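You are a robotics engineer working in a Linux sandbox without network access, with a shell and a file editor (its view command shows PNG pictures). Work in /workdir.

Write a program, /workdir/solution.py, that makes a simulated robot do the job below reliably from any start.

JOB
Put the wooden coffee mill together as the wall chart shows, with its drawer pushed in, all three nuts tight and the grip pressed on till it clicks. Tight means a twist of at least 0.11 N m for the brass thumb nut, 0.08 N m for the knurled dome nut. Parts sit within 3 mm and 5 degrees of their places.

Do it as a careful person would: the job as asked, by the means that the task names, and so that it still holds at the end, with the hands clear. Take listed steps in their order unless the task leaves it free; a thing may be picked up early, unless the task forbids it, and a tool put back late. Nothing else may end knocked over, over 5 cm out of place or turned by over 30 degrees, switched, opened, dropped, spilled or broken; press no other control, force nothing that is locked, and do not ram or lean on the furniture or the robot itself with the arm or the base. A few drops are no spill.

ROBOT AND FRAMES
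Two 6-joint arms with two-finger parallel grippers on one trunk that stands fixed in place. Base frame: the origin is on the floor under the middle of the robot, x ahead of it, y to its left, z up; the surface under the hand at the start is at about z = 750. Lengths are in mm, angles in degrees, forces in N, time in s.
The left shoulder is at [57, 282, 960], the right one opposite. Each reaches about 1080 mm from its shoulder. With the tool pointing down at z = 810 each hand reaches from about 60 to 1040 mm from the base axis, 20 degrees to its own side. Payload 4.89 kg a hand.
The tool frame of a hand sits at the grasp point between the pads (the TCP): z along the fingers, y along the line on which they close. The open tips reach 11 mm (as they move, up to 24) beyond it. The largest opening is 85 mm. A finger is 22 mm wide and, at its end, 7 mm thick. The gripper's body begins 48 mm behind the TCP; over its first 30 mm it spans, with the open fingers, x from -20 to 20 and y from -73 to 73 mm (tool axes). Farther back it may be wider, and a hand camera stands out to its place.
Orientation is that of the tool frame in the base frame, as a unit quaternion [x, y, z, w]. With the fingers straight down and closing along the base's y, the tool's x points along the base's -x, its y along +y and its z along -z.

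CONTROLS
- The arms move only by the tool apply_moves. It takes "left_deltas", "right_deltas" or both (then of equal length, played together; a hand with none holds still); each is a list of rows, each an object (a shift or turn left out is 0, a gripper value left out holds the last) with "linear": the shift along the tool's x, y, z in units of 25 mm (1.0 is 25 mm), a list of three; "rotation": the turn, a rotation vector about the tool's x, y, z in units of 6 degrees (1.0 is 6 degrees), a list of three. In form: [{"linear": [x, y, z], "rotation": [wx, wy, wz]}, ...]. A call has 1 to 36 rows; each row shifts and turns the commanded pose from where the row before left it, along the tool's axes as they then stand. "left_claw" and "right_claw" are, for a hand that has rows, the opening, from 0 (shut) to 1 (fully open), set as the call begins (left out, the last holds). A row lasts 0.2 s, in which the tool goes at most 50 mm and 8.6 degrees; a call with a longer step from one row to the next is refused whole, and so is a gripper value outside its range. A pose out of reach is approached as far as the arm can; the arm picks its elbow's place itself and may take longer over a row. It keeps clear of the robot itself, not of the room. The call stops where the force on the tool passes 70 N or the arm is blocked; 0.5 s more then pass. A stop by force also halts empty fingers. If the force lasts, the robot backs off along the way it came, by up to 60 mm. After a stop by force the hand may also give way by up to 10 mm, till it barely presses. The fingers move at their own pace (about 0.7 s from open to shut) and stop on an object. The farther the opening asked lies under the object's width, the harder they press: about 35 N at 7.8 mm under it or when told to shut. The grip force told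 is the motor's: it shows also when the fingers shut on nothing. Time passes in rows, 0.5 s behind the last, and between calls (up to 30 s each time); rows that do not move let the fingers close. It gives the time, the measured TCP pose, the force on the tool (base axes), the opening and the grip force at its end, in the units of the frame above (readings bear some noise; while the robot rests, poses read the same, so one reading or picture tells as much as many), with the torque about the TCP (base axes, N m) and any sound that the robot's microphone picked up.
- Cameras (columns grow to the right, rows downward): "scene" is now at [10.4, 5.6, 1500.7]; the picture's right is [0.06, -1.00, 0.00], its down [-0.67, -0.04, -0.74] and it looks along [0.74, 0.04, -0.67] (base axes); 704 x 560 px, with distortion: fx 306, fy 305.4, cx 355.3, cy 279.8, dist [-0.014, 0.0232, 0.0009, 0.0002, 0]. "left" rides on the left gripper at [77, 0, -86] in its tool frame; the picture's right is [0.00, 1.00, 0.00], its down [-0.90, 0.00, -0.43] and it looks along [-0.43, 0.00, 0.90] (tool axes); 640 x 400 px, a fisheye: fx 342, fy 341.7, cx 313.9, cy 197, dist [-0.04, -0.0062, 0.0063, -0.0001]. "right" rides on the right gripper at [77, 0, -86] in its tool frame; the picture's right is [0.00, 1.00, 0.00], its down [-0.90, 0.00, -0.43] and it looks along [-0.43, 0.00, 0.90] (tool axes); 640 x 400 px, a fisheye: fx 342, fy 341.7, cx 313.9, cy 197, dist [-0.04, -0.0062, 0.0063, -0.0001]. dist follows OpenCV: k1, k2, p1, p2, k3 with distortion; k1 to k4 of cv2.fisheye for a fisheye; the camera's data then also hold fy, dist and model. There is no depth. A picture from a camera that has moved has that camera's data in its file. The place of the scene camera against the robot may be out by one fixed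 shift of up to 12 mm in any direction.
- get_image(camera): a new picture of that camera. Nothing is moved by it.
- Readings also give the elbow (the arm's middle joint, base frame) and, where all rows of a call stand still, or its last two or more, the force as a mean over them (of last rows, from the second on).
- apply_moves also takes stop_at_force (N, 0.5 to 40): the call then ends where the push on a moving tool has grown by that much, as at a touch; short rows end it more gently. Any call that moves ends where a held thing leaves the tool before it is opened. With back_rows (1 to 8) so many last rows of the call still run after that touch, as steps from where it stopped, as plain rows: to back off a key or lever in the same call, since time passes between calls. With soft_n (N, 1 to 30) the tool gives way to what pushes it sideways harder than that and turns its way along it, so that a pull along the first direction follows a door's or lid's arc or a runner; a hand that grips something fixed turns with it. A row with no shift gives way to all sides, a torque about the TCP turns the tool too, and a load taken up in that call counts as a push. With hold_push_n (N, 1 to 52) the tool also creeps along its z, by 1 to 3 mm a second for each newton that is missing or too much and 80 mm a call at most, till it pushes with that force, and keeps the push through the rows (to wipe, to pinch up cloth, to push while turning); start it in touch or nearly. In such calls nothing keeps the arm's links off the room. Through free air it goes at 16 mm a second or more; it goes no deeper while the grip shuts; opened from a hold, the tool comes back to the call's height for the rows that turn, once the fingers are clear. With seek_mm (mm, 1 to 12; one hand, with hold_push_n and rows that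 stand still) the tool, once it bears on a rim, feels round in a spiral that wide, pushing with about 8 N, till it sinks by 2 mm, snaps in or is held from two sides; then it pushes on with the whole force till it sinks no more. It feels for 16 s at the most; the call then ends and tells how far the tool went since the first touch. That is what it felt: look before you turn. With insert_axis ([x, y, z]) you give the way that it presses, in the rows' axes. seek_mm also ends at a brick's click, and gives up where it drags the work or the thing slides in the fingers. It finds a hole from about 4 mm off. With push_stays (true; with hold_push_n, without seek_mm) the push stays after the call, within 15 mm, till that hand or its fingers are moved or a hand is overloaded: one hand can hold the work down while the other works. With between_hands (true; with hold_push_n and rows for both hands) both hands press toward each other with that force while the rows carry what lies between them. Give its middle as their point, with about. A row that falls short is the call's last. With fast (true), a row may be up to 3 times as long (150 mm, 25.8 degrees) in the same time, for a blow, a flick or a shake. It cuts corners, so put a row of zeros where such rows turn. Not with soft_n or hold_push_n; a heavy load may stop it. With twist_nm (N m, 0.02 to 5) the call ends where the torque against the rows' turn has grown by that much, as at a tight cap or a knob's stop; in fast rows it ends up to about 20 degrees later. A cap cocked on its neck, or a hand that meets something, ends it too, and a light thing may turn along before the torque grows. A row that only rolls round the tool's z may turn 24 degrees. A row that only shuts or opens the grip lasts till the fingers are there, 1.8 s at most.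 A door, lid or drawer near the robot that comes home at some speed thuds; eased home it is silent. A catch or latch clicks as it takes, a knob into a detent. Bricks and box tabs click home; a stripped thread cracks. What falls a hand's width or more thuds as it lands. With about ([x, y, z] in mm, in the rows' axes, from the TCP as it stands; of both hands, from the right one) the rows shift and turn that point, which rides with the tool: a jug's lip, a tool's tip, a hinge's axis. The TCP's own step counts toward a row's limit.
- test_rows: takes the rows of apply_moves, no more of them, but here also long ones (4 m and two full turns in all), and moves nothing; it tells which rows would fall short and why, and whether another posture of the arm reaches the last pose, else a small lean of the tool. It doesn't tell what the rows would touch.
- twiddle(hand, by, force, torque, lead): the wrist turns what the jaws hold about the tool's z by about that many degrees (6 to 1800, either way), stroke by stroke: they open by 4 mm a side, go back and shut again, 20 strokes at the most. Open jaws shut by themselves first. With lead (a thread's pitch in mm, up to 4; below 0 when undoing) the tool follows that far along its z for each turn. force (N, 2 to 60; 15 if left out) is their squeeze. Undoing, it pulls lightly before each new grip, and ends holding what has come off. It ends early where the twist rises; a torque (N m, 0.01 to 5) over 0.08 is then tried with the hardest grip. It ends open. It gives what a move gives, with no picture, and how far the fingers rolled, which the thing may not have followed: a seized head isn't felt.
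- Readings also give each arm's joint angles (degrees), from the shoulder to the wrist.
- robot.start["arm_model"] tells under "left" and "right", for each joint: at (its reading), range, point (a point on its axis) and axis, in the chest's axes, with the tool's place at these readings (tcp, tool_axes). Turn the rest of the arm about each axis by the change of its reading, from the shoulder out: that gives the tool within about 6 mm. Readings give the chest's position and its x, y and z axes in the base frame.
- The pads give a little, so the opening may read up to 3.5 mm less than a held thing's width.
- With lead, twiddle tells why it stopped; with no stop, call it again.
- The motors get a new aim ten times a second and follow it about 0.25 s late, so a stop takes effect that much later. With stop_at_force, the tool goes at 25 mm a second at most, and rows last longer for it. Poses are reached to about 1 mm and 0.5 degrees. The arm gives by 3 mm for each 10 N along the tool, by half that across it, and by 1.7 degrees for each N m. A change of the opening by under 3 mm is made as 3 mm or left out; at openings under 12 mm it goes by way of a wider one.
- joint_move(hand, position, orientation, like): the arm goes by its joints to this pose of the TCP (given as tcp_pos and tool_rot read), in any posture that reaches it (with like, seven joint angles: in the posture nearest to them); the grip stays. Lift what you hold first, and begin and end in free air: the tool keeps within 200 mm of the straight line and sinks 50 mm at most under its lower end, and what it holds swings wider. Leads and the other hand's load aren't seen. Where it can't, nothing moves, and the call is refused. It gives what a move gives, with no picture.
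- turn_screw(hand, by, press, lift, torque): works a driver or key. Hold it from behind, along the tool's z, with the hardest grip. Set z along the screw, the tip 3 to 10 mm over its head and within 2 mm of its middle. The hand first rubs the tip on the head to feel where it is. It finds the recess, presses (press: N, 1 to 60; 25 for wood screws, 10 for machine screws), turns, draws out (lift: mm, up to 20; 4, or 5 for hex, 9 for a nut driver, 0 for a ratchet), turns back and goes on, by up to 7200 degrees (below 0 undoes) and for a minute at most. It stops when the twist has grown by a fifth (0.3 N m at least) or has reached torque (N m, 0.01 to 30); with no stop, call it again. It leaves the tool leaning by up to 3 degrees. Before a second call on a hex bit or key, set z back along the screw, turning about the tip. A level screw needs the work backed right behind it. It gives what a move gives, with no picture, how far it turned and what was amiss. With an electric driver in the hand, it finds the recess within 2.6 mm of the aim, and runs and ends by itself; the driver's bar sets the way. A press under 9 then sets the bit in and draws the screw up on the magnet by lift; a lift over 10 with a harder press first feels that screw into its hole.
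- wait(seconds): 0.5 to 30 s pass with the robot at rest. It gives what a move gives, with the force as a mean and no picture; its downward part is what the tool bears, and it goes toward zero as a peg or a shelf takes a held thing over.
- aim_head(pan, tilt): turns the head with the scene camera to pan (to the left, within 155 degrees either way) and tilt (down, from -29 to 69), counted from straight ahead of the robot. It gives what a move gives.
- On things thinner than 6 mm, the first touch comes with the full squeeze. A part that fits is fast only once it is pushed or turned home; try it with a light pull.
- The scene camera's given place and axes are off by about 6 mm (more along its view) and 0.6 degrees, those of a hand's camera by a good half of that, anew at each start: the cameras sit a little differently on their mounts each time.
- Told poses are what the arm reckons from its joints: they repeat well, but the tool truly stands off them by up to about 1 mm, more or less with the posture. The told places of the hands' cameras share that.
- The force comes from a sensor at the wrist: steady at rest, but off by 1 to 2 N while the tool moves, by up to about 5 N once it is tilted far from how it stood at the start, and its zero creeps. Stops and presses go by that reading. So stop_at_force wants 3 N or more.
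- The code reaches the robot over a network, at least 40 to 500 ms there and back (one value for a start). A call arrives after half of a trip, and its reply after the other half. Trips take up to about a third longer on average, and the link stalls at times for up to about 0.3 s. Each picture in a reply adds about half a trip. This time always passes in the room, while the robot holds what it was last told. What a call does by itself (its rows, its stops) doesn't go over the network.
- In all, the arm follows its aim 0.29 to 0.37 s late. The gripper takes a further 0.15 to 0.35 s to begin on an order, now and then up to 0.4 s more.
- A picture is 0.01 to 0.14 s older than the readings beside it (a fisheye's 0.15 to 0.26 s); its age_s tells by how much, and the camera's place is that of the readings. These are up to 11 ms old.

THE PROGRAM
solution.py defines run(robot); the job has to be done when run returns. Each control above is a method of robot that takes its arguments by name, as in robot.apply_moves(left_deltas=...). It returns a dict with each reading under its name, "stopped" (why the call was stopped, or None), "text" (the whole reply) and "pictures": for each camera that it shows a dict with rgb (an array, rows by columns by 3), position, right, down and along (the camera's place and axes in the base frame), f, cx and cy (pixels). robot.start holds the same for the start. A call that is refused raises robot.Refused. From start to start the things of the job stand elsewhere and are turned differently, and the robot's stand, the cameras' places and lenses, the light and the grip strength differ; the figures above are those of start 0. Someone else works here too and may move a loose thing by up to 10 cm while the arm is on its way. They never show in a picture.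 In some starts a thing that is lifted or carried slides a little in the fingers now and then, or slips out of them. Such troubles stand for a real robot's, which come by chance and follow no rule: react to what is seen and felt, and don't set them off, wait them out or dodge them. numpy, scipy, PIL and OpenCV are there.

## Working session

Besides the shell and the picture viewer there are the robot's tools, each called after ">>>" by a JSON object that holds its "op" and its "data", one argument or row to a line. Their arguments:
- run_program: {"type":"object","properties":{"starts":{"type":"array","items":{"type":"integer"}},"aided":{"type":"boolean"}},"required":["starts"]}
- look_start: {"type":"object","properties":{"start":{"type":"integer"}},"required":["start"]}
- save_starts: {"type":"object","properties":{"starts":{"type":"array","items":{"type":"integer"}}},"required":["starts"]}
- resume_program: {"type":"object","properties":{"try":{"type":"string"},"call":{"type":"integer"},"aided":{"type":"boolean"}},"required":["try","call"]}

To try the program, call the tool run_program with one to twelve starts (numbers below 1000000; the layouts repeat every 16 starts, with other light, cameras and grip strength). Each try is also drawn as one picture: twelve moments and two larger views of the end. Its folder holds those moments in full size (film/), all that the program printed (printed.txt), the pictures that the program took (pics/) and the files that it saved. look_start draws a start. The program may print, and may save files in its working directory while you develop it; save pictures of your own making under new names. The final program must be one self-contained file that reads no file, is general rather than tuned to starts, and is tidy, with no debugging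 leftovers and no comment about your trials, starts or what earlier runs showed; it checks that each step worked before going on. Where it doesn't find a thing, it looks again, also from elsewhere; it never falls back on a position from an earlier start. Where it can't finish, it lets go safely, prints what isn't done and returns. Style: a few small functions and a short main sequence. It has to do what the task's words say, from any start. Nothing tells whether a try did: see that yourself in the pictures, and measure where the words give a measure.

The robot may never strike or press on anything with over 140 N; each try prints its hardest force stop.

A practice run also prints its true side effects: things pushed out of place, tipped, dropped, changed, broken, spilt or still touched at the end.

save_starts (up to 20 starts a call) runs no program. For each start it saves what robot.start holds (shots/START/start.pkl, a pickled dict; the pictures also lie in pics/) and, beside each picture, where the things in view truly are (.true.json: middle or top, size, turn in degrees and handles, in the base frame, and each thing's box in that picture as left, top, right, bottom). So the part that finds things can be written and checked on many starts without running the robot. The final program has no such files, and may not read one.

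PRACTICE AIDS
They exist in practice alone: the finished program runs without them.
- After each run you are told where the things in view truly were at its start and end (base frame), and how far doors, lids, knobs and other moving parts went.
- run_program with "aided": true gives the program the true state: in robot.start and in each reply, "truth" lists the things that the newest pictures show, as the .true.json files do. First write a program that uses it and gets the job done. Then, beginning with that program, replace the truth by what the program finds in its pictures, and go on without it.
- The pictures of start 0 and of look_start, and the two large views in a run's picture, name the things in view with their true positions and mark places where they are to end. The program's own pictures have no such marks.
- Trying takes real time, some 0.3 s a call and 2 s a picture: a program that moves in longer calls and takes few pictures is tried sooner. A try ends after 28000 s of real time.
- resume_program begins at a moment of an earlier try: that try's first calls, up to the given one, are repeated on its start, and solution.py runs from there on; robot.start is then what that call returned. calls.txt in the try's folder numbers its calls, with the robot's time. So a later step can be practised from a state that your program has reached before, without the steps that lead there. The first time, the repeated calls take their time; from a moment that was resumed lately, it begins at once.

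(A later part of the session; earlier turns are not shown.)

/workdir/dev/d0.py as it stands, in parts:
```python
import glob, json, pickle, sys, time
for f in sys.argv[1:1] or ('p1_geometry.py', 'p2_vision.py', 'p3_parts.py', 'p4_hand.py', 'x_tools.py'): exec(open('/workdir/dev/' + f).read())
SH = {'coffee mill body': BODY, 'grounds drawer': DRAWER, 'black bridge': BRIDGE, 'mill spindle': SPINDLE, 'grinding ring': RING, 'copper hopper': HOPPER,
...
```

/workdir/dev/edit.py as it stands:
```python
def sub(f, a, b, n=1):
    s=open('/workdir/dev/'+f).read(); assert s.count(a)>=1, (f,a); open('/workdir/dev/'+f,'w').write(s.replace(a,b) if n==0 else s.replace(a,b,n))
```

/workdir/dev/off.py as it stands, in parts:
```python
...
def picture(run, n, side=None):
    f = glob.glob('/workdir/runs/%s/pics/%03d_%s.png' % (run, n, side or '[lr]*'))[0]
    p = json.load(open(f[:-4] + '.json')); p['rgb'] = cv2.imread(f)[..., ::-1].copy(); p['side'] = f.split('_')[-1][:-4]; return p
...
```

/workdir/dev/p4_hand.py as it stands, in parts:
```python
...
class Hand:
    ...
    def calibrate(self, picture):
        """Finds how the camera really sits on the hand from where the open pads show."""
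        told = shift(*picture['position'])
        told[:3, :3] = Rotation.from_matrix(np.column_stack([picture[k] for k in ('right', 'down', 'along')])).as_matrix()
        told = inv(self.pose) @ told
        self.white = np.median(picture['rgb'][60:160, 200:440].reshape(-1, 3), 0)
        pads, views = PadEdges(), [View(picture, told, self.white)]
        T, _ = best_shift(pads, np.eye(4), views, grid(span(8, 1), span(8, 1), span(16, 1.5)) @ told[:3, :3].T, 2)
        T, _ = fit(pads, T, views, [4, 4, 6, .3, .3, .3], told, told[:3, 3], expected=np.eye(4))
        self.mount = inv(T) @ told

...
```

```bash
cd /workdir/dev; cat p1_geometry.py p2_vision.py p3_parts.py; cat lg.sh build.sh edit.py
```

```text
from contextlib import suppress
from itertools import product

import cv2
import numpy as np
from scipy.spatial.transform import Rotation

# ---------------------------------------------------------------- poses (4 x 4, mm and degrees)

X, Y, Z = np.eye(3)


def shift(x=0., y=0., z=0.):
    T = np.eye(4)
    T[:3, 3] = x, y, z
    return T


def turn(x=0., y=0., z=0.):
    T = np.eye(4)
    T[:3, :3] = Rotation.from_rotvec([x, y, z], degrees=True).as_matrix()
    return T


def carry(T, points):
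    return np.asarray(points, float) @ T[:3, :3].T + T[:3, 3]


def rotvec(T):
    return Rotation.from_matrix(T[:3, :3]).as_rotvec(degrees=True)


def heading(v):
    return np.degrees(np.arctan2(v[1], v[0]))


def lean(T):
    return np.degrees(np.arccos(np.clip(T[2, 2], -1, 1)))


def wrap(angle, period=360):
    return (angle + period / 2) % period - period / 2


def unit(v):
    return v / (np.linalg.norm(v, axis=-1, keepdims=True) + 1e-9)


inv, norm = np.linalg.inv, np.linalg.norm

# ---------------------------------------------------------------- solids


def line(a, b, step):
    """Points on a straight edge, each with its direction."""
    a, b = np.asarray(a, float), np.asarray(b, float)
    n = max(1, int(norm(b - a) / step))
    return np.hstack([a + np.outer((np.arange(n) + .5) / n, b - a), np.tile(unit(b - a), (n, 1))])


def circle(x, y, z, r, step):
    a = np.linspace(0, 2 * np.pi, max(10, int(2 * np.pi * r / step)), endpoint=False)
    c, s = np.cos(a), np.sin(a)
    return np.column_stack([x + r * c, y + r * s, z + 0 * a, -s, c, 0 * a])


class Box:
    """A block between two corners, with upright bores (x, y, radius)."""

    def __init__(self, lo, hi, bores=(), place=np.eye(4)):
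        self.lo, self.hi, self.bores, self.place = np.minimum(lo, hi), np.maximum(lo, hi), bores, place
        self.hull = carry(place, [[x, y, z] for x in (lo[0], hi[0]) for y in (lo[1], hi[1]) for z in (lo[2], hi[2])])
        self.back = inv(place)

    def holds(self, P):
        inside = ((P > self.lo + .1) & (P < self.hi - .1)).all(-1)
        for x, y, r in self.bores:
            inside &= np.hypot(P[..., 0] - x, P[..., 1] - y) > r + .1
        return inside

    def edges(self, eye, step):
        corners = carry(self.back, self.hull)
        found = [line(corners[i], corners[i + d], step) for d in (1, 2, 4) for i in range(8) if not i & d]
        return np.vstack(found + [circle(x, y, self.hi[2], r, step / 2) for x, y, r in self.bores])


class Lathe:
    """A closed outline of (radius, height) corners, turned about the z axis."""

    def __init__(self, outline, place=np.eye(4)):
        self.outline, self.place, self.back = np.array(outline, float), place, inv(place)
        self.hull = carry(place, np.vstack([circle(0, 0, z, r, r / 4)[:, :3] for r, z in outline if r]))
        self.low = self.outline[:, 1].min() - 1
        cells = np.round((self.outline - [0, self.low]) * 10).astype(np.int32)
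        section = cv2.fillPoly(np.zeros(cells.max(0)[::-1] + 10, np.uint8), [cells], 1)
        self.section = cv2.erode(section, np.ones((5, 5), np.uint8)).astype(bool)

    def holds(self, P):
        rows, columns = self.section.shape
        return self.section[np.clip((P[..., 2] - self.low) * 10 + .5, 0, rows - 1).astype(int),
                            np.minimum(np.hypot(P[..., 0], P[..., 1]) * 10 + .5, columns - 1).astype(int)]

    def edges(self, eye, step):
        """The sharp rims, and the outline of everything else."""
        found, sides = [], unit(np.roll(self.outline, -1, 0) - self.outline)
        for (r, z), before, after in zip(self.outline, np.roll(sides, 1, 0), sides):
            if r:
                rim = circle(0, 0, z, r, step)
                sight = np.column_stack([rim[:, :2] @ eye[:2] / r - r, eye[2] - rim[:, 2]])
                grazed = (sight @ [before[1], -before[0]]) * (sight @ [after[1], -after[0]]) < 0
                found.append(rim[grazed | (before @ after < .83)])
        for (r0, z0), (r1, z1) in zip(self.outline, self.outline[1:]):
            if z1 > z0 + 1 and r0 and r1:
                graze = (r0 + (r1 - r0) / (z1 - z0) * (eye[2] - z0)) / (np.hypot(eye[0], eye[1]) + 1e-9)
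                for a in np.arctan2(eye[1], eye[0]) + np.arccos(np.clip(graze, -1, 1)) * np.array([-1, 1]):
                    c, s = np.cos(a), np.sin(a)
                    found += [line([r0 * c, r0 * s, z0], [r1 * c, r1 * s, z1], step * .7)] * int(abs(graze) < 1)
        return np.vstack(found)


def tube(r, z0, z1, bore=0., place=np.eye(4)):
    return Lathe([(bore, z0), (r, z0), (r, z1), (bore, z1)], place)


class Shape:
    def __init__(self, *pieces):
        self.pieces = pieces
        self.hull = np.vstack([p.hull for p in pieces])
        self.middle = (self.hull.min(0) + self.hull.max(0)) / 2
        self.radius = norm(self.hull - self.middle, axis=1).max()
        scatter = np.random.default_rng(0).uniform(self.hull.min(0), self.hull.max(0), (600, 3))
        self.core = scatter[self.holds(scatter)][:40]

    def holds(self, points):
        return np.any([p.holds(carry(p.back, points)) for p in self.pieces], 0)

    def hides(self, points, eye):
        """Which of the points cannot be seen from the eye (both in the shape's frame)."""
        way = unit(eye - points)
        near = ((self.middle - points) * way).sum(1)
        chord = self.radius ** 2 + near ** 2 - ((self.middle - points) ** 2).sum(1)
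        maybe = (chord > 0) & (near + self.radius > 0)
        start = np.maximum(near[maybe] - np.sqrt(chord[maybe]), 0)
        end = np.minimum(near[maybe] + np.sqrt(chord[maybe]), norm(eye - points[maybe], axis=1))
        t = start[:, None] + np.outer(end - start, np.linspace(0, 1, 20 + int(self.radius * .6)) ** 1.6)
        probes = points[maybe, None] + t[..., None] * way[maybe, None]
        hidden = np.zeros(len(points), bool)
        hidden[maybe] = self.holds(probes).any(1)
        return hidden

    def edges(self, T, eye, others=(), step=None):
        """The edge points (own frame) and their directions that show from the eye, past other (shape, pose)s."""
        own_eye, found = carry(inv(T), eye), []
        for p in self.pieces:
            e = p.edges(carry(p.back, own_eye), step or 1.2 + self.radius / 25)
            found.append(np.hstack([carry(p.place, e[:, :3]), e[:, 3:] @ p.place[:3, :3].T]))
        e = np.vstack(found)
        for shape, pose in ((self, T), *others):
            e = e[~shape.hides(carry(inv(pose) @ T, e[:, :3]), carry(inv(pose), eye))]
        return e[:, :3], e[:, 3:]

# ---------------------------------------------------------------- pictures

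# Against the table's colour: log(red / green) and log(green / blue), their spreads, least and most brightness.
WOOD, COPPER, BRASS = (.39, .53, .14, .27, .03, 9), (.65, .68, .33, .28, .03, 9), (.27, 1., .11, .3, .03, 9)
BLACK, STEEL, WHITE = (.03, .08, .16, .2, -1, .3), (-.01, .07, .09, .11, .13, 9), (.01, .08, .06, .09, .5, 9)
GREEN, BARE = (-.1, .24, .11, .11, .03, 9), (0, .01, .06, .06, .3, 9)


class View:
    """A hand camera's picture, with the camera's pose and what stands in its way."""

    def __init__(self, picture, pose, white, blockers=()):
        self.pose, self.eye, self.blockers = pose, pose[:3, 3], list(blockers)
        self.focal, self.centre = np.array([picture['f'], picture['fy']]), np.array([picture['cx'], picture['cy']])
        self.dist = np.r_[picture['dist'][::-1], 1]
        self.colour = cv2.GaussianBlur(picture['rgb'].astype(np.float32), (0, 0), .8) / white.astype(np.float32)
        self.tone = np.sqrt(self.colour + .04)
        self.size = np.array(self.colour.shape[1::-1])
        gx, gy = (cv2.Sobel(self.tone, -1, *d, scale=1 / 8) for d in ((1, 0), (0, 1)))
        self.noise = max(np.percentile(np.hypot(norm(gx, axis=2), norm(gy, axis=2)), 25), .0015)
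        across = [norm(gx * np.cos(a) + gy * np.sin(a), axis=2) for a in np.arange(12) * np.pi / 12]
        ridges = [across[k] - 1.2 * across[k - 6] - .7 * cv2.GaussianBlur(across[k], (0, 0), 4) for k in range(12)]
        self.edginess = [self.strength(ridge).astype(np.float32) for ridge in ridges]
        self.spread = {}

    def strength(self, gradient):
        return np.clip((gradient - self.noise) / (.012 + 2 * self.noise), 0, 1)

    def project(self, points):
        q = (points - self.eye) @ self.pose[:3, :3]
        r = np.hypot(q[..., 0], q[..., 1]) + 1e-9
        angle = np.arctan2(r, q[..., 2])
        return self.centre + self.focal * q[..., :2] * (angle * np.polyval(self.dist, angle ** 2) / r)[..., None]

    def shows(self, uv, margin=4):
        return (uv > margin).all(-1) & (uv < self.size - margin).all(-1) & (norm(uv - self.centre, axis=-1) < 335)

    def read(self, image, uv):
        flat = uv.reshape(len(uv), -1, 2).astype(np.float32)
        return cv2.remap(image, flat, None, cv2.INTER_LINEAR, borderMode=cv2.BORDER_REPLICATE).reshape(*uv.shape[:-1], -1)

    def cover(self, things):
        """Which pixels the (shape, pose)s cover."""
        mask = np.zeros(self.colour.shape[:2], np.uint8)
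        for shape, T in things:
            for piece in shape.pieces:
                corners = carry(T, piece.hull)
                if ((corners - self.eye) @ self.pose[:3, 2]).min() > 0:
                    cv2.fillConvexPoly(mask, cv2.convexHull(self.project(corners).round().astype(np.int32)), 1)
        return mask

    def painted(self, paint, others=()):
        """How much each pixel looks like a paint; not a number where something known is in the way."""
        red, green, blue = np.moveaxis(np.log(self.colour + .03), 2, 0)
        a, b, a_spread, b_spread, least, most = paint
        like = np.exp(-(((red - green - a) / a_spread) ** 2 + ((green - blue - b) / b_spread) ** 2) ** 2 / 2)
        like *= np.clip(np.minimum(self.colour[..., 1] - least, most - self.colour[..., 1]) / .08 + .5, 0, 1)
        like[cv2.dilate(self.cover([*self.blockers, *others]), np.ones((3, 3))) > 0] = np.nan
        return like.astype(np.float32)

    def pick(self, image, points):
        """The image's values where the points show; not a number where they do not."""
        uv = self.project(points)
        u, v = np.moveaxis(np.clip(uv + .5, 0, self.size - 1).astype(int), -1, 0)
        return np.where(self.shows(uv), image[v, u], np.nan)

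    def outline(self, shape, T, others=(), step=None):
        """Edge points of a shape that should show: own coordinates, pixels and normals in the picture."""
        points, ways = shape.edges(T, self.eye, (*self.blockers, *others), step)
        uv = self.project(carry(T, points))
        normals = unit(self.project(carry(T, points + .1 * ways)) - uv)[:, ::-1] * [1, -1]
        keep = self.shows(uv)
        return points[keep], uv[keep], normals[keep]

    def support(self, uv, normals, slack):
        """Mean edge strength under outlines (..., n, 2), each point allowed to be off by slack pixels."""
        if slack not in self.spread:
            kernel = cv2.getStructuringElement(cv2.MORPH_ELLIPSE, (2 * slack + 1,) * 2)
            self.spread[slack] = np.stack([cv2.GaussianBlur(cv2.dilate(e, kernel), (0, 0), .3 + slack / 2)
                                           for e in self.edginess])
        way = np.round(np.arctan2(normals[..., 1], normals[..., 0]) * 12 / np.pi).astype(int) % 12
        u, v = np.moveaxis(np.clip(uv + .5, 0, self.size - 1).astype(int), -1, 0)
        return self.spread[slack][way, v, u].mean(-1)

    def snap(self, uv, normals, reach):
        """How far along its normal each point has to go to lie on an edge, and how clear that edge is."""
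        offsets = np.arange(-reach - .75, reach + .8, .25)
        across = uv[:, None] + offsets[:, None] * normals[:, None]
        tone = sum(self.read(self.tone, across + k * normals[:, None, ::-1] * [1, -1]) for k in (-1, 0, 1)) / 3
        slope, offsets = norm(tone[:, 4:] - tone[:, :-4], axis=2), offsets[2:-2]
        peak = (slope[:, 1:-1] >= slope[:, :-2]) & (slope[:, 1:-1] >= slope[:, 2:])
        merit = peak * np.sqrt(slope[:, 1:-1]) * np.exp(-.7 * (offsets[1:-1] / reach) ** 2)
        rows, best = np.arange(len(uv)), merit.argmax(1)
        return offsets[best + 1], self.strength(slope[rows, best + 1]) * peak[rows, best]


def nudge(T, q, frame):
    """The pose T after a shift q[:3] and a turn q[3:] in the given frame."""
    return frame @ shift(*q[:3]) @ turn(*q[3:]) @ inv(frame) @ T


def fit(shape, T, views, give, axes=np.eye(4), pivot=None, others=(), expected=None, reaches=(5, 3, 2, 1.5)):
    """Pulls a pose onto the edges in the views; returns it and the share of its edges that were seen.

    give: how far the pose may differ from the expected one, along and about the axes (0 holds it)."""
    expected, give = T if expected is None else expected, np.array(give, float)
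    frame = axes.copy()
    frame[:3, 3] = carry(expected, shape.middle if pivot is None else pivot)
    off = inv(frame) @ T @ inv(expected) @ frame
    q, free = np.r_[off[:3, 3], rotvec(off)], np.flatnonzero(give)
    for reach in reaches:
        seen = [(view, *view.outline(shape, nudge(expected, q, frame), others)) for view in views]
        seen = [(view, points, uv, normals, *view.snap(uv, normals, reach)) for view, points, uv, normals in seen
                if len(points) > 5]
        if not seen:
            return T, 0.

        def misses(q):
            pose = nudge(expected, q, frame)
            return np.concatenate([((view.project(carry(pose, points)) - uv) * normals).sum(1) - gone
                                   for view, points, uv, normals, gone, _ in seen])

        clear = np.concatenate([s[5] for s in seen])
        miss = misses(q)
        slopes = np.column_stack([(misses(q + .01 * np.eye(6)[k]) - miss) / .01 * give[k] for k in free])
        step = np.zeros(len(free))
        for scale in (1, .5, .3, .3, .3):
            weight = clear / (1 + ((miss + slopes @ step) / (scale * reach)) ** 2) ** 2 * min(1, 150 / len(clear))
            step = -np.linalg.solve(slopes.T * weight @ slopes + np.eye(len(free)),
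                                    slopes.T * weight @ miss + q[free] / give[free])
        q[free] += step * give[free]
    return nudge(expected, q, frame), float(np.mean(clear * np.exp(-((miss + slopes @ step) / 1.2) ** 2)))


def grid(*axes):
    return np.stack(np.meshgrid(*axes, indexing='ij'), -1).reshape(-1, len(axes))


def span(half, step):
    return np.arange(-int(half / step), int(half / step) + 1) * step


def best_shift(shape, T, views, shifts, slack, others=()):
    """The best supported among shifted copies of a pose, and its support."""
    total, count = np.zeros(len(shifts)), 0
    for view in views:
        points, _, normals = view.outline(shape, T, others, 1.5 + shape.radius / 12)
        if len(points) > 5:
            total += view.support(view.project(carry(T, points) + shifts[:, None]), normals, slack) * len(points)
            count += len(points)
    return shift(*shifts[total.argmax()]) @ T, total.max() / max(count, 1)


def best_place(shape, T, views, half, turns, others=()):
    """The best supported pose within half a width of T, turned about the upright by one of the angles."""
    middle = shift(*carry(T, shape.middle))
    shifts = grid(*[span(half, max(1., half / 12))] * 2, [0])
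    return max((best_shift(shape, nudge(T, [0, 0, 0, 0, 0, a], middle), views, shifts, 2, others) for a in turns),
               key=lambda one: one[1])[0]

# ---------------------------------------------------------------- the mill and its parts (origin: middle of the underside)

TABLE, TRAY, RIM = 750., 754., 762.
POST = 49.

BODY = Shape(Box([-60, -60, 78], [60, 60, 85.7], [(0, 0, 21.7)]), Box([-60.5, -60.5, 2], [60.5, 60.5, 11]),
             Box([-55, 44.5, 11], [55, 55, 78]), Box([-55, -44.5, 11], [55, -55, 78]),
             Box([-55, -44.5, 48], [-44, 44.5, 78]), Box([44, -44.5, 11], [55, 44.5, 78]),
             tube(3, 85, 140, place=shift(y=POST)), tube(3, 85, 140, place=shift(y=-POST)))
DRAWER = Shape(Box([-8, -46.75, 0], [0, 46.75, 38.5]), Box([0, 37.5, 0], [92.5, 42.6, 34.5]),
               Box([0, -37.5, 0], [92.5, -42.6, 34.5]), Box([87.5, -37.5, 0], [92.5, 37.5, 34.5]),
               Box([0, -37.5, 0], [87.5, 37.5, 4]),
               Lathe([(0, 0), (3.5, 0), (3.5, 11), (7.5, 12), (7.5, 19), (0, 19)], shift(-8, 0, 19.3) @ turn(y=-90)))
SPINDLE = Shape(Lathe([(0, 0), (4, 0), (4, 13), (15.75, 13), (15.75, 15), (7.75, 37), (0, 37)]), tube(6, 36, 79),
                tube(4, 78, 119))
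RING = Shape(Lathe([(17, 0), (21, 0), (21, 12), (27, 12), (27, 21), (15, 21), (10.75, 14)]))
HOPPER = Shape(Lathe([(28, 0), (30, 0), (30, 13), (39.75, 26.5), (39.75, 38), (37.5, 38), (37.5, 27.5), (23.75, 12.75),
                      (16.5, 12.75), (16.5, 10.5), (28, 10.5)]))
BRIDGE = Shape(Box([-59.5, -11, 0], [59.5, 11, 8], [(0, 0, 6.1), (POST, 0, 3.2), (-POST, 0, 3.2)]))
THUMB_NUT = Shape(Lathe([(3, 0), (7, 0), (7, 5), (10.3, 5), (10.3, 14), (3, 14)]))
SPACER = Shape(tube(8, 0, 12, 4.3))
WHEEL = Shape(tube(14.7, 0, 8.7, 4.1))
CRANK = Shape(tube(10, 0, 8.7, 4.1), Box([8, -5.75, 0], [62, 5.75, 8.25]), tube(8.75, 0, 8.7, place=shift(68)),
              tube(3.5, 8.7, 22, place=shift(68)))
DOME_NUT = Shape(Lathe([(0, 0), (10.7, 0), (10.7, 12.5), (9, 16), (6.5, 18.7), (3, 20), (0, 20)]))
GRIP = Shape(Lathe([(4, 0), (9, 0), (9, 10), (13.3, 17.3), (13.3, 26.8), (9.75, 30.5), (5, 33), (0, 33), (0, 14), (4, 14)]))


class Part:
    """A loose part, and where it is: by itself (pose), on the mill (fitted, in the mill's frame) or neither.

    seat: its place on the mill; snug, proud: how far above that its close fit begins, and it may be let go.
    band, width, spots: the heights between which it is held, its width there, and where that is.
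    lies: the (tilt, lift)s in which it can rest, the usual one first; twins: the turns that leave it the same."""

    def __init__(self, name, shape, paint, seat=None, snug=0, band=None, width=0, lies=((0, 0),), twins=range(0, 360, 15),
                 spots=((0, 0),), proud=0., pitch=0.):
        self.name, self.shape, self.paint, self.seat, self.snug, self.proud = name, shape, paint, seat, snug, proud
        self.band, self.width, self.spots, self.lies, self.pitch = band, width, spots, lies, pitch
        self.twins, self.round = np.array([turn(z=a) for a in twins]), len(twins) > 2
        self.pose = self.fitted = None

    def resting(self, tilt, lift=0):
        """Its poses at one tilt on the ground, with its middle over the origin."""
        T = turn(y=tilt) @ shift(*-self.shape.middle)
        T = shift(z=lift - carry(T, self.shape.hull)[:, 2].min()) @ T
        step = (360 if tilt % 180 == 0 else 20) if self.round else 10
        return [turn(z=yaw) @ T for yaw in range(0, 360 if self.round else 360 // len(self.twins), step)]

    def give(self, T):
        """How far a guess at its pose may be corrected."""
        if 5 < lean(T) < 175:
            return [4, 4, 1, 6, 6, 8]
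        return [4, 4, 0, 0, 0, 0 if self.round else 8]


def mill_parts():
    """The parts in the order of the wall chart."""
    any_way = (0, 0), (180, 0), (90, 0)
    return [Part('drawer', DRAWER, WOOD, shift(-54.5, 0, 11), 0, (20, 34.5), 5, twins=[0], spots=[(25, -40), (25, 40)]),
            Part('spindle', SPINDLE, STEEL, shift(z=54), 13, (58, 79), 12, ((0, 0), (96.5, 0))),
            Part('grinding ring', RING, STEEL, shift(z=74), 12, (12, 21), 54, any_way[:2], proud=2.5),
            Part('hopper', HOPPER, COPPER, shift(z=86), 10, (26.5, 38), 79.5, ((0, 0), (180, 0), (70, 0))),
            Part('bridge', BRIDGE, BLACK, shift(z=124) @ turn(z=-90), 17, (0, 8), 22, ((0, 7), (0, 0)), [0, 180]),
            Part('left thumb nut', THUMB_NUT, BRASS, shift(0, POST, 132), 8, (5, 14), 20.6, any_way, proud=5.5, pitch=1.),
            Part('right thumb nut', THUMB_NUT, BRASS, shift(0, -POST, 132), 8, (5, 14), 20.6, any_way, proud=5.5, pitch=1.),
            Part('spacer', SPACER, WHITE, shift(z=134), 39, (0, 12), 16, ((0, 0), (90, 0))),
            Part('setting wheel', WHEEL, STEEL, shift(z=146), 27, (0, 8.7), 29.4),
            Part('crank', CRANK, BLACK, shift(z=155) @ turn(z=-15), 18, (0, 8.25), 11.5, twins=[0], spots=[(24, 0), (36, 0)]),
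            Part('dome nut', DOME_NUT, STEEL, shift(z=164), 10, (0, 12.5), 21.4, ((0, 0), (90, 0)), proud=8.7, pitch=1.25),
            Part('grip', GRIP, WOOD, None, 14, (17.3, 26.8), 26.6, ((90, 0), (76, 0), (0, 0), (180, 0)), proud=8.)]
#!/bin/bash
# lg.sh run from to : compact log lines between two call numbers
awk -v a=$2 -v b=$3 '{n=substr($1,2)+0; if (n>=a && n<=b) print}' /workdir/runs/$1/log.txt | sed -e "s/{'hand'.*torque': \(0\.[0-9]*\)}/\1/" -e 's/the twist at the wrist rose to the torque asked for/TIGHT/' -e 's/apply_moves //' -e "s/'stop_at_force'/saf/" -e 's/stopped in row/row/' -e 's/  */ /g' | cut -c1-${4:-190}
#!/bin/bash
cd /workdir/dev
if [ "$1" = final ]; then cat p[1-9]*.py > ../solution.py; else cat p[1-9]*.py x_tools.py x_debug.py $1 > ../solution.py; fi
python3 -m py_compile ../solution.py && wc -l ../solution.py
def sub(f, a, b, n=1):
    s=open('/workdir/dev/'+f).read(); assert s.count(a)>=1, (f,a); open('/workdir/dev/'+f,'w').write(s.replace(a,b) if n==0 else s.replace(a,b,n))
```

```bash
cd /workdir/dev; python3 - <<'E'
import sys; sys.path.insert(0,'.')
from edit import sub
sub('p4_hand.py', "        self.white = np.median(picture['rgb'][60:160, 200:440].reshape(-1, 3), 0)\n",
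"        ahead = picture['rgb'][:200, 120:520].reshape(-1, 3)\n        self.white = np.median(ahead[ahead.min(1) > np.percentile(ahead.min(1), 40)], 0)\n")
E
grep -n -i "mishap" ../runs/026_start*/log.txt | head -30; grep -i mishap ../runs/026_start*/printed.txt; cat x_debug.py
```

```text
../runs/026_start101/log.txt:204:#373 t1073 MISHAP the grip slipped out of the fingers | last fit 0.67
../runs/026_start105/log.txt:183:#324 t961 MISHAP the crank is not on its seat | last fit 0.34
../runs/026_start107/log.txt:3:#24 t46 MISHAP a tray is nowhere to be seen | last fit 0.39
../runs/026_start82/log.txt:30:#69 t140 MISHAP the drawer caught on the mill | last fit 0.57
../runs/026_start82/log.txt:227:#417 t1023 MISHAP the dome nut has come off | last fit 0.27
../runs/026_start96/log.txt:238:#438 t1269 MISHAP the right hand did not get to its place | last fit 0.59
../runs/026_start101/printed.txt:Mishap: the grip slipped out of the fingers
../runs/026_start105/printed.txt:Mishap: the crank is not on its seat
../runs/026_start82/printed.txt:Mishap: the drawer caught on the mill
../runs/026_start82/printed.txt:Mishap: the dome nut has come off
../runs/026_start96/printed.txt:Mishap: the right hand did not get to its place

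def wrapf(name, before=None, after=None, owner=None):
    f = getattr(owner, name) if owner else globals()[name]
    def g(*a, **k):
        before and before(*a, **k); r = f(*a, **k); after and after(r, *a, **k); return r
    g.__name__ = name
    setattr(owner, name, g) if owner else globals().__setitem__(name, g)
B = [None]; FITS = []; FOUND = []
def terr(part, T):
    ts = [t for t in SPY[0].truth if t['name'] == TRUE[part.name]]
    if not ts or T is None: return ''
    c = carry(T, part.shape.middle); t = min(ts, key=lambda t: norm(c - t['centre']))
    return 'ERR %s (true z%s yaw %s tilt %s)' % ((c - t['centre']).round(1), t['foot_top_z'][0], t['yaw'], t['tilt'])
def shot(v, items, tag): overlay(v, items, 'o%03d_%s' % (SPY[0].pic, tag.replace(' ', '_')))
wrapf('fit', after=lambda r, shape, T, views, *a, **k: FITS.append((shape, r[0], r[1], views, T)))
wrapf('search', after=lambda r, *a, **k: FOUND.__setitem__(slice(None), r))
def found(r, bench, part, views, cells, need, *a, **k):
    log('  find', part.name, r, 'need', need, [round(float(s), 2) for T, s in FOUND[:4]], P(part.pose if r else FOUND[0][0]), terr(part, part.pose if r else FOUND[0][0]))
    if len(views) == 1 and FOUND[0][0] is not None: shot(views[0], [(part.shape, part.pose if r else FOUND[0][0])], 'find_' + part.name)
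wrapf('find', after=found, owner=Bench)
wrapf('find_mill', after=lambda r, b, *a, **k: log('  find_mill', r, [round(float(s), 2) for T, s in FOUND[:3]], P(b.mill.pose), terr(b.mill, b.mill.pose)), owner=Bench)
def checked_mill(r, b, hand, view):
    f = FITS[0]; log('  mill', r, '%.2f' % f[2], 'moved', (f[1] - f[4])[:2, 3], P(b.mill.pose), terr(b.mill, b.mill.pose))
    shot(view, ([(hand.load.shape, hand.pose @ hand.held)] if hand.load else []) + [(BODY, b.mill.pose)] + [(p.shape, b.mill.pose @ p.fitted) for p in b.parts if p.fitted is not None], 'mill')
wrapf('check_mill', before=lambda *a: FITS.clear(), after=checked_mill, owner=Bench)
def checked_load(r, hand, view):
    was = FITS[0][4]; d = inv(hand.pose) @ (hand.pose @ hand.held) @ inv(was) @ hand.pose; m = carry(inv(hand.pose) @ was, hand.load.shape.middle)
    log('  load', hand.load.name, r, [round(f[2], 2) for f in FITS], 'shift', carry(d, m) - m, 'turn', rotvec(d), 'gap', hand.gap, terr(hand.load, hand.pose @ hand.held))
    if not r or FITS[0][2] < .3: shot(view, [(hand.load.shape, hand.pose @ hand.held), (hand.load.shape, was)], 'load')
wrapf('check_load', before=lambda *a: FITS.clear(), after=checked_load)
wrapf('plan_grasp', after=lambda r, bench, hand, part, targets: log('  plan', part.name, hand.side, '%.1f' % r[1], *([H(r[0]), 'tips', carry(inv(part.pose) @ r[0], [0, 0, fingertip(part.width)])] if r[0] is not None else [])))
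wrapf('lower', after=lambda r, hand, goal, *a: log('  lower', r, H(goal), 'off', (hand.pose - goal)[:3, 3], 'F', hand.force))
wrapf('find_thread', after=lambda r, hand, goal, *a: log('  thread', r, H(goal), 'off', (hand.pose - goal)[:3, 3], 'F', hand.force))
def seated(r, bench, hand, part):
    f = FITS[-1]; log('  seated', part.name, r, part.fitted is not None, '%.2f' % f[2], P(inv(bench.mill.pose @ part.seat) @ f[1]), terr(part, bench.mill.pose @ part.seat))
wrapf('on_seat', after=seated)
wrapf('touch_top', after=lambda r, bench, hand, part, *a: log('  touch', part.name, '%.1f' % r))
wrapf('drawer_gap', after=lambda r, bench, hand, part: log('  gap %.1f' % r, '%.2f' % FITS[-1][2], terr(part, bench.mill.pose @ part.seat)))
STRAYS = {}
def strays(v, hand):
    for t in SPY[0].truth:
        if t['name'] not in TRUE.values():
            key = min([k for k in STRAYS if k[0] == t['name'] and norm(np.subtract(STRAYS[k], t['centre'])) < 20] or [(t['name'], len(STRAYS))], key=lambda k: norm(np.subtract(STRAYS.get(k, t['centre']), t['centre'])))
            if key in STRAYS and 1.5 < norm(np.subtract(STRAYS[key], t['centre'])) and 'ball' not in t['name']: log('  STRAY', t['name'], STRAYS[key], '->', t['centre'])
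            STRAYS[key] = t['centre']
wrapf('look', after=strays, owner=Hand)
COUNT, LOOKS, HOME = [0], [], [os.path.basename(os.getcwd()), None]
wrapf('look', after=lambda v, hand: LOOKS.append((v.pose, hand.side)), owner=Hand)
def begin(bench, step, part):
    B[0] = bench; COUNT[0] += 1
    if 'STATE' in globals(): HOME[:] = STATE['run'], STATE['views']
    elif HOME[1] is None: HOME[1] = [(side, k + 2, pose) for k, (pose, side) in enumerate(LOOKS) if any(v.pose is pose for v in bench.first_views)]
    if step is not clear_lane:
        log('STEP', step.__name__, part.name, 'wall %.0f' % (time.time() - T0))
        hs = [h.__dict__.pop('robot') for h in bench.hands]; fv = bench.first_views
        for v in fv: v.spread = {}
        try: pickle.dump(dict(n=SPY[0].n, count=COUNT[0] - 1, run=HOME[0], views=HOME[1], mill=bench.mill.pose, parts=[(p.pose, p.fitted, p.seat) for p in bench.parts], hands=[{k: v for k, v in h.__dict__.items() if k not in ('reply', 'load')} for h in bench.hands],
                              trays=[(s.hull.max(0), T) for s, T in bench.trays], middle=bench.middle), open('s%03d.pkl' % SPY[0].n, 'wb'))
        finally:
            for h, r in zip(bench.hands, hs): h.robot = r
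wrapf('persist', before=begin)
_init = Mishap.__init__
def mishap(s, *a): _init(s, *a); log('MISHAP', *a, '| last fit %.2f' % FITS[-1][2] if FITS else '')
Mishap.__init__ = mishap
T0 = time.time()
_run = run
def run(robot):
    SPY[0] = Spy(robot)
    try: _run(SPY[0])
    finally: log('END wall %.0f' % (time.time() - T0))
```

```bash
cd /workdir/dev; ./lg.sh 026_start82 50 100 220; echo; ./lg.sh 026_start82 385 450 220
```

```text
#51 t109 find drawer True need 0.25 [0.54, 0.46, 0.0] [785.5 279.9 754. ][ 0. 0. -0.5] ERR [-0.8 -1.4 0.2] (true z754.0 yaw -90.0 tilt 0)
#51 t109 plan drawer left 3.0 [806. 240. 798.] y-1 t15 tips [ 26.8 -40. 20.7]
#58 t122 load drawer True [0.53, 0.57] shift [0.9 0.3 1.6] turn [ 0.1 0.2 -0. ] gap 4.9 ERR [-1. 0.4 3.2] (true z756.0 yaw -90.0 tilt 3)
#65 t134 {saf: 3.5} [581.9 29.6 809. ] F [ 0.3 0.4 -1.4] | row 4 (left hand): touch
#66 t135 {saf: 3.5} [583.4 29. 809. ] F [ 0.3 0.9 -1.4] | row 4 (left hand): touch
#67 t137 {saf: 3.5} [583.9 29.5 809. ] F [ 0.5 0.2 -1.3] | row 3 (left hand): touch
#68 t138 {saf: 3.5} [583.9 29.8 808.8] F [ 0.7 0.1 -1.3] | row 3 (left hand): touch
#69 t140 MISHAP the drawer caught on the mill | last fit 0.57
#71 t144 load drawer True [0.42, 0.45] shift [-0.2 0.1 0.2] turn [ 0. -0.7 0.1] gap 4.9 ERR [-0.1 0.5 2.3] (true z761.0 yaw -130.0 tilt 1)
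#72 t146 {saf: 4} [569.2 282.4 798.7] F [ 0.5 0.6 -0.6] | row 7 (left hand): touch
#77 t152 find drawer True need 0.4 [0.42, 0.35, 0.21, 0.2] [578.3 326. 750. ][ 0. 0. -40.3] ERR [-0.7 -0.2 0.2] (true z750.0 yaw -130.0 tilt 0)
#80 t160 mill False 0.41 moved [0.2 1.4] [716.5 72.2 750. ][0. 0. 0.7] ERR [-0.5 -1.8 1. ] (true z750.0 yaw -89.0 tilt 0)
#80 t160 plan drawer left 3.0 [568. 282. 795.] y-40 t15 tips [ 26.4 -40. 21.8]
#86 t168 find drawer True need 0.25 [0.43, 0.38, 0.37, 0.36] [579.7 326. 750. ][ 0. 0. -40.5] ERR [ 0.6 -0.2 0.2] (true z750.0 yaw -130.0 tilt 0)
#86 t168 plan drawer left 2.9 [569. 283. 795.] y-41 t15 tips [ 26.4 -40. 21.8]
#93 t183 load drawer True [0.62, 0.44] shift [-0.1 0.3 1.4] turn [ 0.2 -0.4 0.3] gap 4.9 ERR [ 0.3 -0.5 -1.5] (true z764.0 yaw -89.0 tilt 0)

#385 t962 load dome nut True [0.58, 0.58] shift [-0.1 -0.2 -0. ] turn [0. 0. 0.] gap 22.0 ERR [ 0.4 0.1 -13. ] (true z957.0 yaw -12.0 tilt 4)
#385 t962 mill True 0.76 moved [-0. -0.2] [715.7 75.4 750. ][0. 0. 1.7] ERR [-1.3 2.4 1. ] (true z750.0 yaw -89.0 tilt 0)
#387 t965 load dome nut True [0.67, 0.54] shift [ 0.2 -0. -0. ] turn [0. 0. 0.] gap 22.0 ERR [ 0.7 -0.4 -13.8] (true z946.0 yaw -12.0 tilt 4)
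#387 t965 mill True 0.75 moved [ 0.1 -0.1] [715.7 75.3 750. ][0. 0. 1.7] ERR [-1.3 2.3 1. ] (true z750.0 yaw -89.0 tilt 0)
#389 t966 load dome nut True [0.66, 0.58] shift [0. 0. 0.1] turn [0. 0.1 0. ] gap 22.0 ERR [ 0.7 -0.2 -13.2] (true z942.0 yaw -12.0 tilt 4)
#389 t966 mill True 0.70 moved [-0.2 0.1] [715.5 75.4 750. ][0. 0. 1.6] ERR [-1.5 2.4 1. ] (true z750.0 yaw -89.0 tilt 0)
#398 t986 thread True [706. 84. 955.] y137 t-29 off [ 1.1 1.6 -3.4] F [0.3 1.7 1.6]
#401 t989 mill True 0.78 moved [0.4 0. ] [715.9 75.4 750. ][0. 0. 1.5] ERR [-1.1 2.4 1. ] (true z750.0 yaw -89.0 tilt 0)
#401 t989 seated dome nut True True 0.56 [ 0.4 -0.7 4.5][-1.4 -1.2 0. ] ERR [ 198. -115.6 164. ] (true z750.0 yaw -134.0 tilt 0)
#403 t993 mill True 0.83 moved [ 2.2 -0.7] [718.1 74.7 750. ][0. 0. 1.6] ERR [1.1 1.7 1. ] (true z750.0 yaw -89.0 tilt 0)
#410 t1011 mill True 0.54 moved [-0.3 -1. ] [717.8 73.7 750. ][0. 0. 1.3] ERR [0.8 0.7 1. ] (true z750.0 yaw -89.0 tilt 0)
#413 t1018 twiddle 0.14 [717.2 74.8 947.3] F [0.7 0.3 0.8] | fingers rolled: 0.0 / strokes: 0 / stopped: the grip shut on nothing
#416 t1022 twiddle 0.14 [717.7 74.4 947.3] F [0.6 0.5 1.3] | fingers rolled: 0.0 / strokes: 0 / stopped: the jaws are shut, and hold nothing
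#417 t1023 MISHAP the dome nut has come off | last fit 0.27
#437 t1051 find dome nut True need 0.25 [0.62, 0.61, 0.56, 0.55] [519.1 190. 750. ][0. 0. 0.] ERR [ 1.1 -1. 0. ] (true z750.0 yaw -134.0 tilt 0)
#437 t1051 plan dome nut left 1.9 [519. 190. 777.] y-45 t0 tips [ 0. -0. 3.]
#442 t1086 find dome nut True need 0.25 [0.66, 0.56, 0.46, 0.46] [517.9 190.2 750. ][0. 0. 0.] ERR [-0. -0.8 0. ] (true z750.0 yaw -134.0 tilt 0)
#442 t1086 plan dome nut left 1.9 [518. 190. 777.] y-45 t0 tips [ 0. -0. 3.]
#448 t1098 load dome nut True [0.7, 0.59] shift [ 0.1 -0.2 -0. ] turn [ 0. 0.1 -0. ] gap 22.0 ERR [-0.4 -0.9 0. ] (true z945.0 yaw -132.0 tilt 1)
#448 t1098 mill True 0.64 moved [-3. -1.3] [714.8 72.4 750. ][0. 0. 0.8] ERR [-2.2 -0.6 1. ] (true z750.0 yaw -89.0 tilt 0)
#450 t1100 load dome nut True [0.7, 0.61] shift [0.1 0.1 0. ] turn [ 0. 0. -0.] gap 22.0 ERR [-0.1 0.1 -0.4] (true z934.0 yaw -133.0 tilt 1)
#450 t1100 mill True 0.60 moved [0.1 0.4] [715. 72.8 750. ][0. 0. 0.5] ERR [-2. -0.2 1. ] (true z750.0 yaw -89.0 tilt 0)
```

```bash
cd /workdir/dev; ./lg.sh 026_start96 415 460 220; echo; ./lg.sh 026_start105 305 345 220
```

```text
#415 t1216 {saf: 12} [676. 66.2 948.5] F [-3.1 -1. 2.4] | row 10 (right hand): touch
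#416 t1233 {'hold_push_n': 9, 'seek_mm': 3} [676.6 65.2 945.1] F [-3.8 0. 7.5] | the right tool went since the first touch: [1.4, -0.8, -3.1]
#416 t1233 lower False [675. 66. 939.] y113 t-60 off [ 1.7 -0.7 5.9] F [-3.8 0. 7.5]
#419 t1236 load grip True [0.64, 0.49] shift [ 1.6 0.1 -0.2] turn [ 0. -0.3 0. ] gap 26.4 ERR [ 0.7 -0.7 -3.3] (true z952.0 yaw 151.0 tilt 2)
#420 t1236 mill True 0.29 moved [2.1 0.2] [691.6 115.3 750. ][ 0. 0. -7.5] ERR [ 3.6 -3.7 1. ] (true z750.0 yaw -90.0 tilt 0)
#422 t1240 load grip True [0.73, 0.58] shift [ 0.7 -0.1 -0.8] turn [-0. -0. -0.] gap 26.4 ERR [ 0.6 -0.9 -1.6] (true z938.0 yaw 151.0 tilt 1)
#423 t1240 mill True 0.21 moved [-0.1 0.5] [691.6 115.3 750. ][ 0. 0. -7.5] ERR [ 3.6 -3.7 1. ] (true z750.0 yaw -90.0 tilt 0)
#425 t1243 load grip True [0.75, 0.52] shift [ 0.2 0. -0.4] turn [ 0. -0.1 0. ] gap 26.4 ERR [ 0.4 -0.8 -1.1] (true z935.0 yaw 151.0 tilt 1)
#425 t1243 mill False 0.18 moved [-0. -0.1] [686.1 119.8 750. ][0. 0. 0.5] ERR [-1.9 0.8 1. ] (true z750.0 yaw -90.0 tilt 0)
#427 t1250 load grip True [0.61, 0.63] shift [ 0.4 -0. -0.9] turn [ 0. -0.1 0. ] gap 26.4 ERR [ 0.6 0.1 -0. ] (true z950.0 yaw -36.0 tilt 0)
#427 t1250 mill True 0.66 moved [ 1. -0.4] [687.1 119.4 750. ][ 0. 0. -0.2] ERR [-0.9 0.4 1. ] (true z750.0 yaw -90.0 tilt 0)
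#429 t1253 load grip True [0.64, 0.58] shift [ 0.3 0. -0.5] turn [ 0. -0.1 0. ] gap 26.4 ERR [ 0.7 -0.2 0.4] (true z937.0 yaw -37.0 tilt 0)
#429 t1253 mill True 0.59 moved [ 0.5 -0.1] [687.6 119.3 750. ][0. 0. 0.1] ERR [-0.4 0.3 1. ] (true z750.0 yaw -90.0 tilt 0)
#431 t1255 load grip True [0.61, 0.51] shift [ 0.2 -0. -0.2] turn [ 0. -0.2 0. ] gap 26.4 ERR [ 0.5 -0.4 0.7] (true z933.0 yaw -37.0 tilt 0)
#431 t1255 mill True 0.59 moved [ 1. -0.2] [688.6 119.1 750. ][0. 0. 0.5] ERR [0.6 0.1 1. ] (true z750.0 yaw -90.0 tilt 0)
#433 t1260 {saf: 12} [698.9 32.3 945.2] F [-0.7 1.2 2.8] | row 10 (right hand): touch
#435 t1264 lower True [699. 33. 934.] y-59 t-62 off [ 1.7 0.1 -1.4] F [-0.7 0.2 4.3]
#438 t1269 {'right_claw': 0.0} [695.8 37.5 980.4] F [ 0.2 -0.3 -0.2] | right hand out of reach, approached as far as the arm can: row 6 (row 6: joint 3 at its end (1 is at the shoulder); short by 2.0 mm and 6.0 degrees)
#438 t1269 MISHAP the right hand did not get to its place | last fit 0.59
#442 t1274 mill True 0.75 moved [-0.3 -0.5] [688.3 118.6 750. ][0. 0. 0.] ERR [ 0.3 -0.4 1. ] (true z750.0 yaw -90.0 tilt 0)
#442 t1274 seated grip True True 0.48 [-0.5 -0.7 2.3][-3.2 1.2 -0. ] ERR [-1.7 -0.6 1.6] (true z911.0 yaw -36.0 tilt 3)
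#444 t1281 {saf: 4} [688.4 49. 968.4] F [-0.7 -0.3 1.8] | row 15 (right hand): touch
#444 t1281 touch grip -1.7
#445 t1284 {'hold_push_n': 15} [689.1 48.8 965.6] F [-0.4 -1.3 14.6] | heard: snap
#450 t1290 mill True 0.60 moved [0.6 0.8] [688.8 119.4 750. ][0. 0. 0.6] ERR [0.8 0.4 1. ] (true z750.0 yaw -90.0 tilt 0)
#458 t1306 mill True 0.71 moved [-0.2 0.4] [688.7 119.8 750. ][0. 0. 0.3] ERR [0.7 0.8 1. ] (true z750.0 yaw -90.0 tilt 0)
#458 t1306 STEP slide_drawer_in drawer wall 2881

#307 t929 find crank True need 0.25 [0.61, 0.53, 0.38, 0.0] [763.7 10.2 754. ][ -0. -0. -90.4] ERR [-0.5 -0.2 0. ] (true z754.0 yaw -90.0 tilt 0)
#307 t929 plan crank right 4.9 [764. -14. 780.] y-90 t0 tips [24. 0. 2.1]
#313 t942 load crank True [0.54, 0.47] shift [-0.1 0. 0.8] turn [ 0. 0.7 -0. ] gap 12.1 ERR [ 0.4 -0.4 -1.6] (true z944.0 yaw -15.0 tilt 0)
#313 t942 mill True 0.64 moved [-0.3 -1.4] [626.4 117.9 750. ][ 0. 0. -0.4] ERR [-1.6 -1.1 1. ] (true z750.0 yaw -90.0 tilt 0)
#315 t945 load crank True [0.56, 0.55] shift [0. 0. 0.] turn [ 0. 0.1 -0. ] gap 12.1 ERR [ 0.4 -0.1 -1.7] (true z934.0 yaw -15.0 tilt 1)
#315 t945 mill True 0.58 moved [-0. -0.3] [626.3 117.6 750. ][ 0. 0. -0.5] ERR [-1.7 -1.4 1. ] (true z750.0 yaw -90.0 tilt 0)
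#317 t947 load crank True [0.56, 0.48] shift [ 0.1 -0. 0.1] turn [ 0. -0.3 -0. ] gap 12.1 ERR [ 0.2 -0.2 -2. ] (true z930.0 yaw -15.0 tilt 1)
#317 t947 mill True 0.59 moved [-0.2 -0.1] [626.2 117.5 750. ][ 0. 0. -0.6] ERR [-1.8 -1.5 1. ] (true z750.0 yaw -90.0 tilt 0)
#319 t951 {saf: 4} [649.7 111.9 948.2] F [ 0.2 -0.3 -1.2] | row 6 (right hand): touch
#321 t957 lower True [649. 111. 933.] y-15 t1 off [ 1.2 0.8 -1. ] F [-0.3 -0.2 2.6]
#324 t961 mill True 0.67 moved [0.1 0.3] [626.3 117.7 750. ][ 0. 0. -0.3] ERR [-1.7 -1.3 1. ] (true z750.0 yaw -90.0 tilt 0)
#324 t961 seated crank False False 0.34 [ 0.1 -0.3 10.6][-1. 0.7 0.1] ERR [-3.5 -0.1 3. ] (true z896.0 yaw -16.0 tilt 8)
#324 t961 MISHAP the crank is not on its seat | last fit 0.34
#327 t965 mill True 0.60 moved [ 1.2 -0. ] [627.5 117.7 750. ][ 0. 0. -0.2] ERR [-0.5 -1.3 1. ] (true z750.0 yaw -90.0 tilt 0)
#327 t965 seated crank True True 0.43 [0.2 0.1 1. ][ 1.3 0.8 -0.7] ERR [-2.3 -0.1 3. ] (true z896.0 yaw -16.0 tilt 8)
#327 t965 STEP screw_dome_nut_on dome nut wall 1647
#327 t965 plan dome nut right 2.1 [ 714. -109. 781.] y60 t0 tips [0. 0. 3.]
#330 t972 find dome nut True need 0.25 [0.54, 0.45, 0.41, 0.36] [ 714.6 -110. 754. ][0. 0. 0.] ERR [-0.3 -1. 0. ] (true z754.0 yaw -90.0 tilt 0)
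#330 t972 plan dome nut right 2.0 [ 715. -110. 781.] y60 t0 tips [0. 0. 3.]
#336 t985 load dome nut True [0.67, 0.58] shift [ 0.2 -0.1 -0.5] turn [ 0. 0.1 -0. ] gap 21.6 ERR [-1.1 -1.3 0.3] (true z944.0 yaw -106.0 tilt 0)
#336 t985 mill True 0.77 moved [-0.9 1.3] [626.6 119. 750. ][ 0. 0. -0.2] ERR [-1.4 -0. 1. ] (true z750.0 yaw -90.0 tilt 0)
#338 t987 load dome nut True [0.68, 0.64] shift [ 0. 0. -0.4] turn [-0. 0.1 -0. ] gap 21.6 ERR [-1. -0.4 0.8] (true z933.0 yaw -106.0 tilt 0)
#338 t987 mill True 0.72 moved [-0.4 0.1] [626.2 119.1 750. ][ 0. 0. -0.2] ERR [-1.8 0.1 1. ] (true z750.0 yaw -90.0 tilt 0)
#340 t990 load dome nut True [0.7, 0.56] shift [ 0.1 -0. -0.2] turn [-0. 0.1 0. ] gap 21.6 ERR [-1.2 -1.3 0.9] (true z929.0 yaw -106.0 tilt 0)
#340 t990 mill True 0.74 moved [0.3 0. ] [626.5 119.2 750. ][ 0. 0. -0.1] ERR [-1.5 0.2 1. ] (true z750.0 yaw -90.0 tilt 0)
#343 t995 {saf: 4} [622.6 123. 950.3] F [-0.5 0. 1.1] | row 5 (right hand): touch
#345 t998 {saf: 4} [626.2 119.2 950.2] F [-0.3 0. 1.3] | row 5 (right hand): touch
```

```bash
cd /workdir/dev; grep -n "ahead = picture" p4_hand.py; ./lg.sh 026_start82 366 402 220; ls ../runs/026_start82 | grep -E "^o" | tail -60 | tr '\n' ' '
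```

```text
75:        ahead = picture['rgb'][:200, 120:520].reshape(-1, 3)
#367 t935 lower True [742. 68. 931.] y-14 t-0 off [-0.1 0.5 -0.3] F [0.8 0.2 3.9]
#370 t938 mill True 0.79 moved [-0.4 0. ] [717.9 73.4 750. ][0. 0. 1.6] ERR [0.9 0.4 1. ] (true z750.0 yaw -89.0 tilt 0)
#370 t938 seated crank True True 0.46 [0.7 0.3 0.5][ 1.1 -1.1 0.2] ERR [-0.6 0.6 3. ] (true z896.0 yaw -13.0 tilt 8)
#370 t938 STEP screw_dome_nut_on dome nut wall 1620
#370 t938 plan dome nut right 5.1 [725. -52. 781.] y0 t0 tips [6. 0. 3.]
#373 t942 find dome nut True need 0.25 [0.51, 0.45, 0.42, 0.34] [719.2 -51.5 754. ][0. 0. 0.] ERR [1.2 0.5 0. ] (true z754.0 yaw -149.0 tilt 0)
#373 t942 plan dome nut right 7.6 [730. -51. 782.] y0 t-25 tips [0.2 0. 6.6]
#379 t956 load dome nut True [0.64, 0.57] shift [1.3 0. 0.3] turn [0. 0.2 0. ] gap 22.0 ERR [-0.7 0.3 0.6] (true z945.0 yaw -12.0 tilt 0)
#379 t956 mill True 0.71 moved [-2.4 1.5] [715.5 74.9 750. ][0. 0. 1.5] ERR [-1.5 1.9 1. ] (true z750.0 yaw -89.0 tilt 0)
#381 t959 load dome nut False [0.52, 0.66] shift [-4. -0.1 8.6] turn [ 0. -3.8 0. ] gap 22.0 ERR [-0.4 -0.1 -9. ] (true z933.0 yaw -12.0 tilt 0)
#381 t959 mill True 0.77 moved [-0.1 0.1] [715.4 75. 750. ][0. 0. 1.7] ERR [-1.6 2. 1. ] (true z750.0 yaw -89.0 tilt 0)
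#383 t960 load dome nut False [0.62, 0.72] shift [-2.2 0.2 3.6] turn [ 0. -0.2 0. ] gap 22.0 ERR [ 0.5 0.2 -14. ] (true z955.0 yaw -12.0 tilt 4)
#383 t960 mill True 0.71 moved [0.2 0.5] [715.7 75.6 750. ][0. 0. 1.6] ERR [-1.3 2.6 1. ] (true z750.0 yaw -89.0 tilt 0)
#385 t962 load dome nut True [0.58, 0.58] shift [-0.1 -0.2 -0. ] turn [0. 0. 0.] gap 22.0 ERR [ 0.4 0.1 -13. ] (true z957.0 yaw -12.0 tilt 4)
#385 t962 mill True 0.76 moved [-0. -0.2] [715.7 75.4 750. ][0. 0. 1.7] ERR [-1.3 2.4 1. ] (true z750.0 yaw -89.0 tilt 0)
#387 t965 load dome nut True [0.67, 0.54] shift [ 0.2 -0. -0. ] turn [0. 0. 0.] gap 22.0 ERR [ 0.7 -0.4 -13.8] (true z946.0 yaw -12.0 tilt 4)
#387 t965 mill True 0.75 moved [ 0.1 -0.1] [715.7 75.3 750. ][0. 0. 1.7] ERR [-1.3 2.3 1. ] (true z750.0 yaw -89.0 tilt 0)
#389 t966 load dome nut True [0.66, 0.58] shift [0. 0. 0.1] turn [0. 0.1 0. ] gap 22.0 ERR [ 0.7 -0.2 -13.2] (true z942.0 yaw -12.0 tilt 4)
#389 t966 mill True 0.70 moved [-0.2 0.1] [715.5 75.4 750. ][0. 0. 1.6] ERR [-1.5 2.4 1. ] (true z750.0 yaw -89.0 tilt 0)
#398 t986 thread True [706. 84. 955.] y137 t-29 off [ 1.1 1.6 -3.4] F [0.3 1.7 1.6]
#401 t989 mill True 0.78 moved [0.4 0. ] [715.9 75.4 750. ][0. 0. 1.5] ERR [-1.1 2.4 1. ] (true z750.0 yaw -89.0 tilt 0)
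#401 t989 seated dome nut True True 0.56 [ 0.4 -0.7 4.5][-1.4 -1.2 0. ] ERR [ 198. -115.6 164. ] (true z750.0 yaw -134.0 tilt 0)
o200_mill.jpg o202_mill.jpg o217_mill.jpg o220_find_left_thumb_nut.jpg o226_mill.jpg o228_mill.jpg o230_mill.jpg o238_mill.jpg o242_mill.jpg o253_find_right_thumb_nut.jpg o259_mill.jpg o261_mill.jpg o263_mill.jpg o273_mill.jpg o279_mill.jpg o290_mill.jpg o305_mill.jpg o319_find_spacer.jpg o325_mill.jpg o327_mill.jpg o329_mill.jpg o334_mill.jpg o337_find_setting_wheel.jpg o343_mill.jpg o345_mill.jpg o347_mill.jpg o352_mill.jpg o355_find_crank.jpg o361_mill.jpg o363_mill.jpg o365_mill.jpg o370_mill.jpg o373_find_dome_nut.jpg o379_mill.jpg o381_load.jpg o381_mill.jpg o383_load.jpg o383_mill.jpg o385_mill.jpg o387_mill.jpg o389_mill.jpg o401_mill.jpg o403_mill.jpg o410_mill.jpg o442_find_dome_nut.jpg o448_mill.jpg o450_mill.jpg o452_mill.jpg o462_mill.jpg o467_mill.jpg o473_mill.jpg o496_mill.jpg o505_mill.jpg o508_find_grip.jpg o514_mill.jpg o516_mill.jpg o518_mill.jpg o531_mill.jpg o540_mill.jpg o545_mill.jpg 
```

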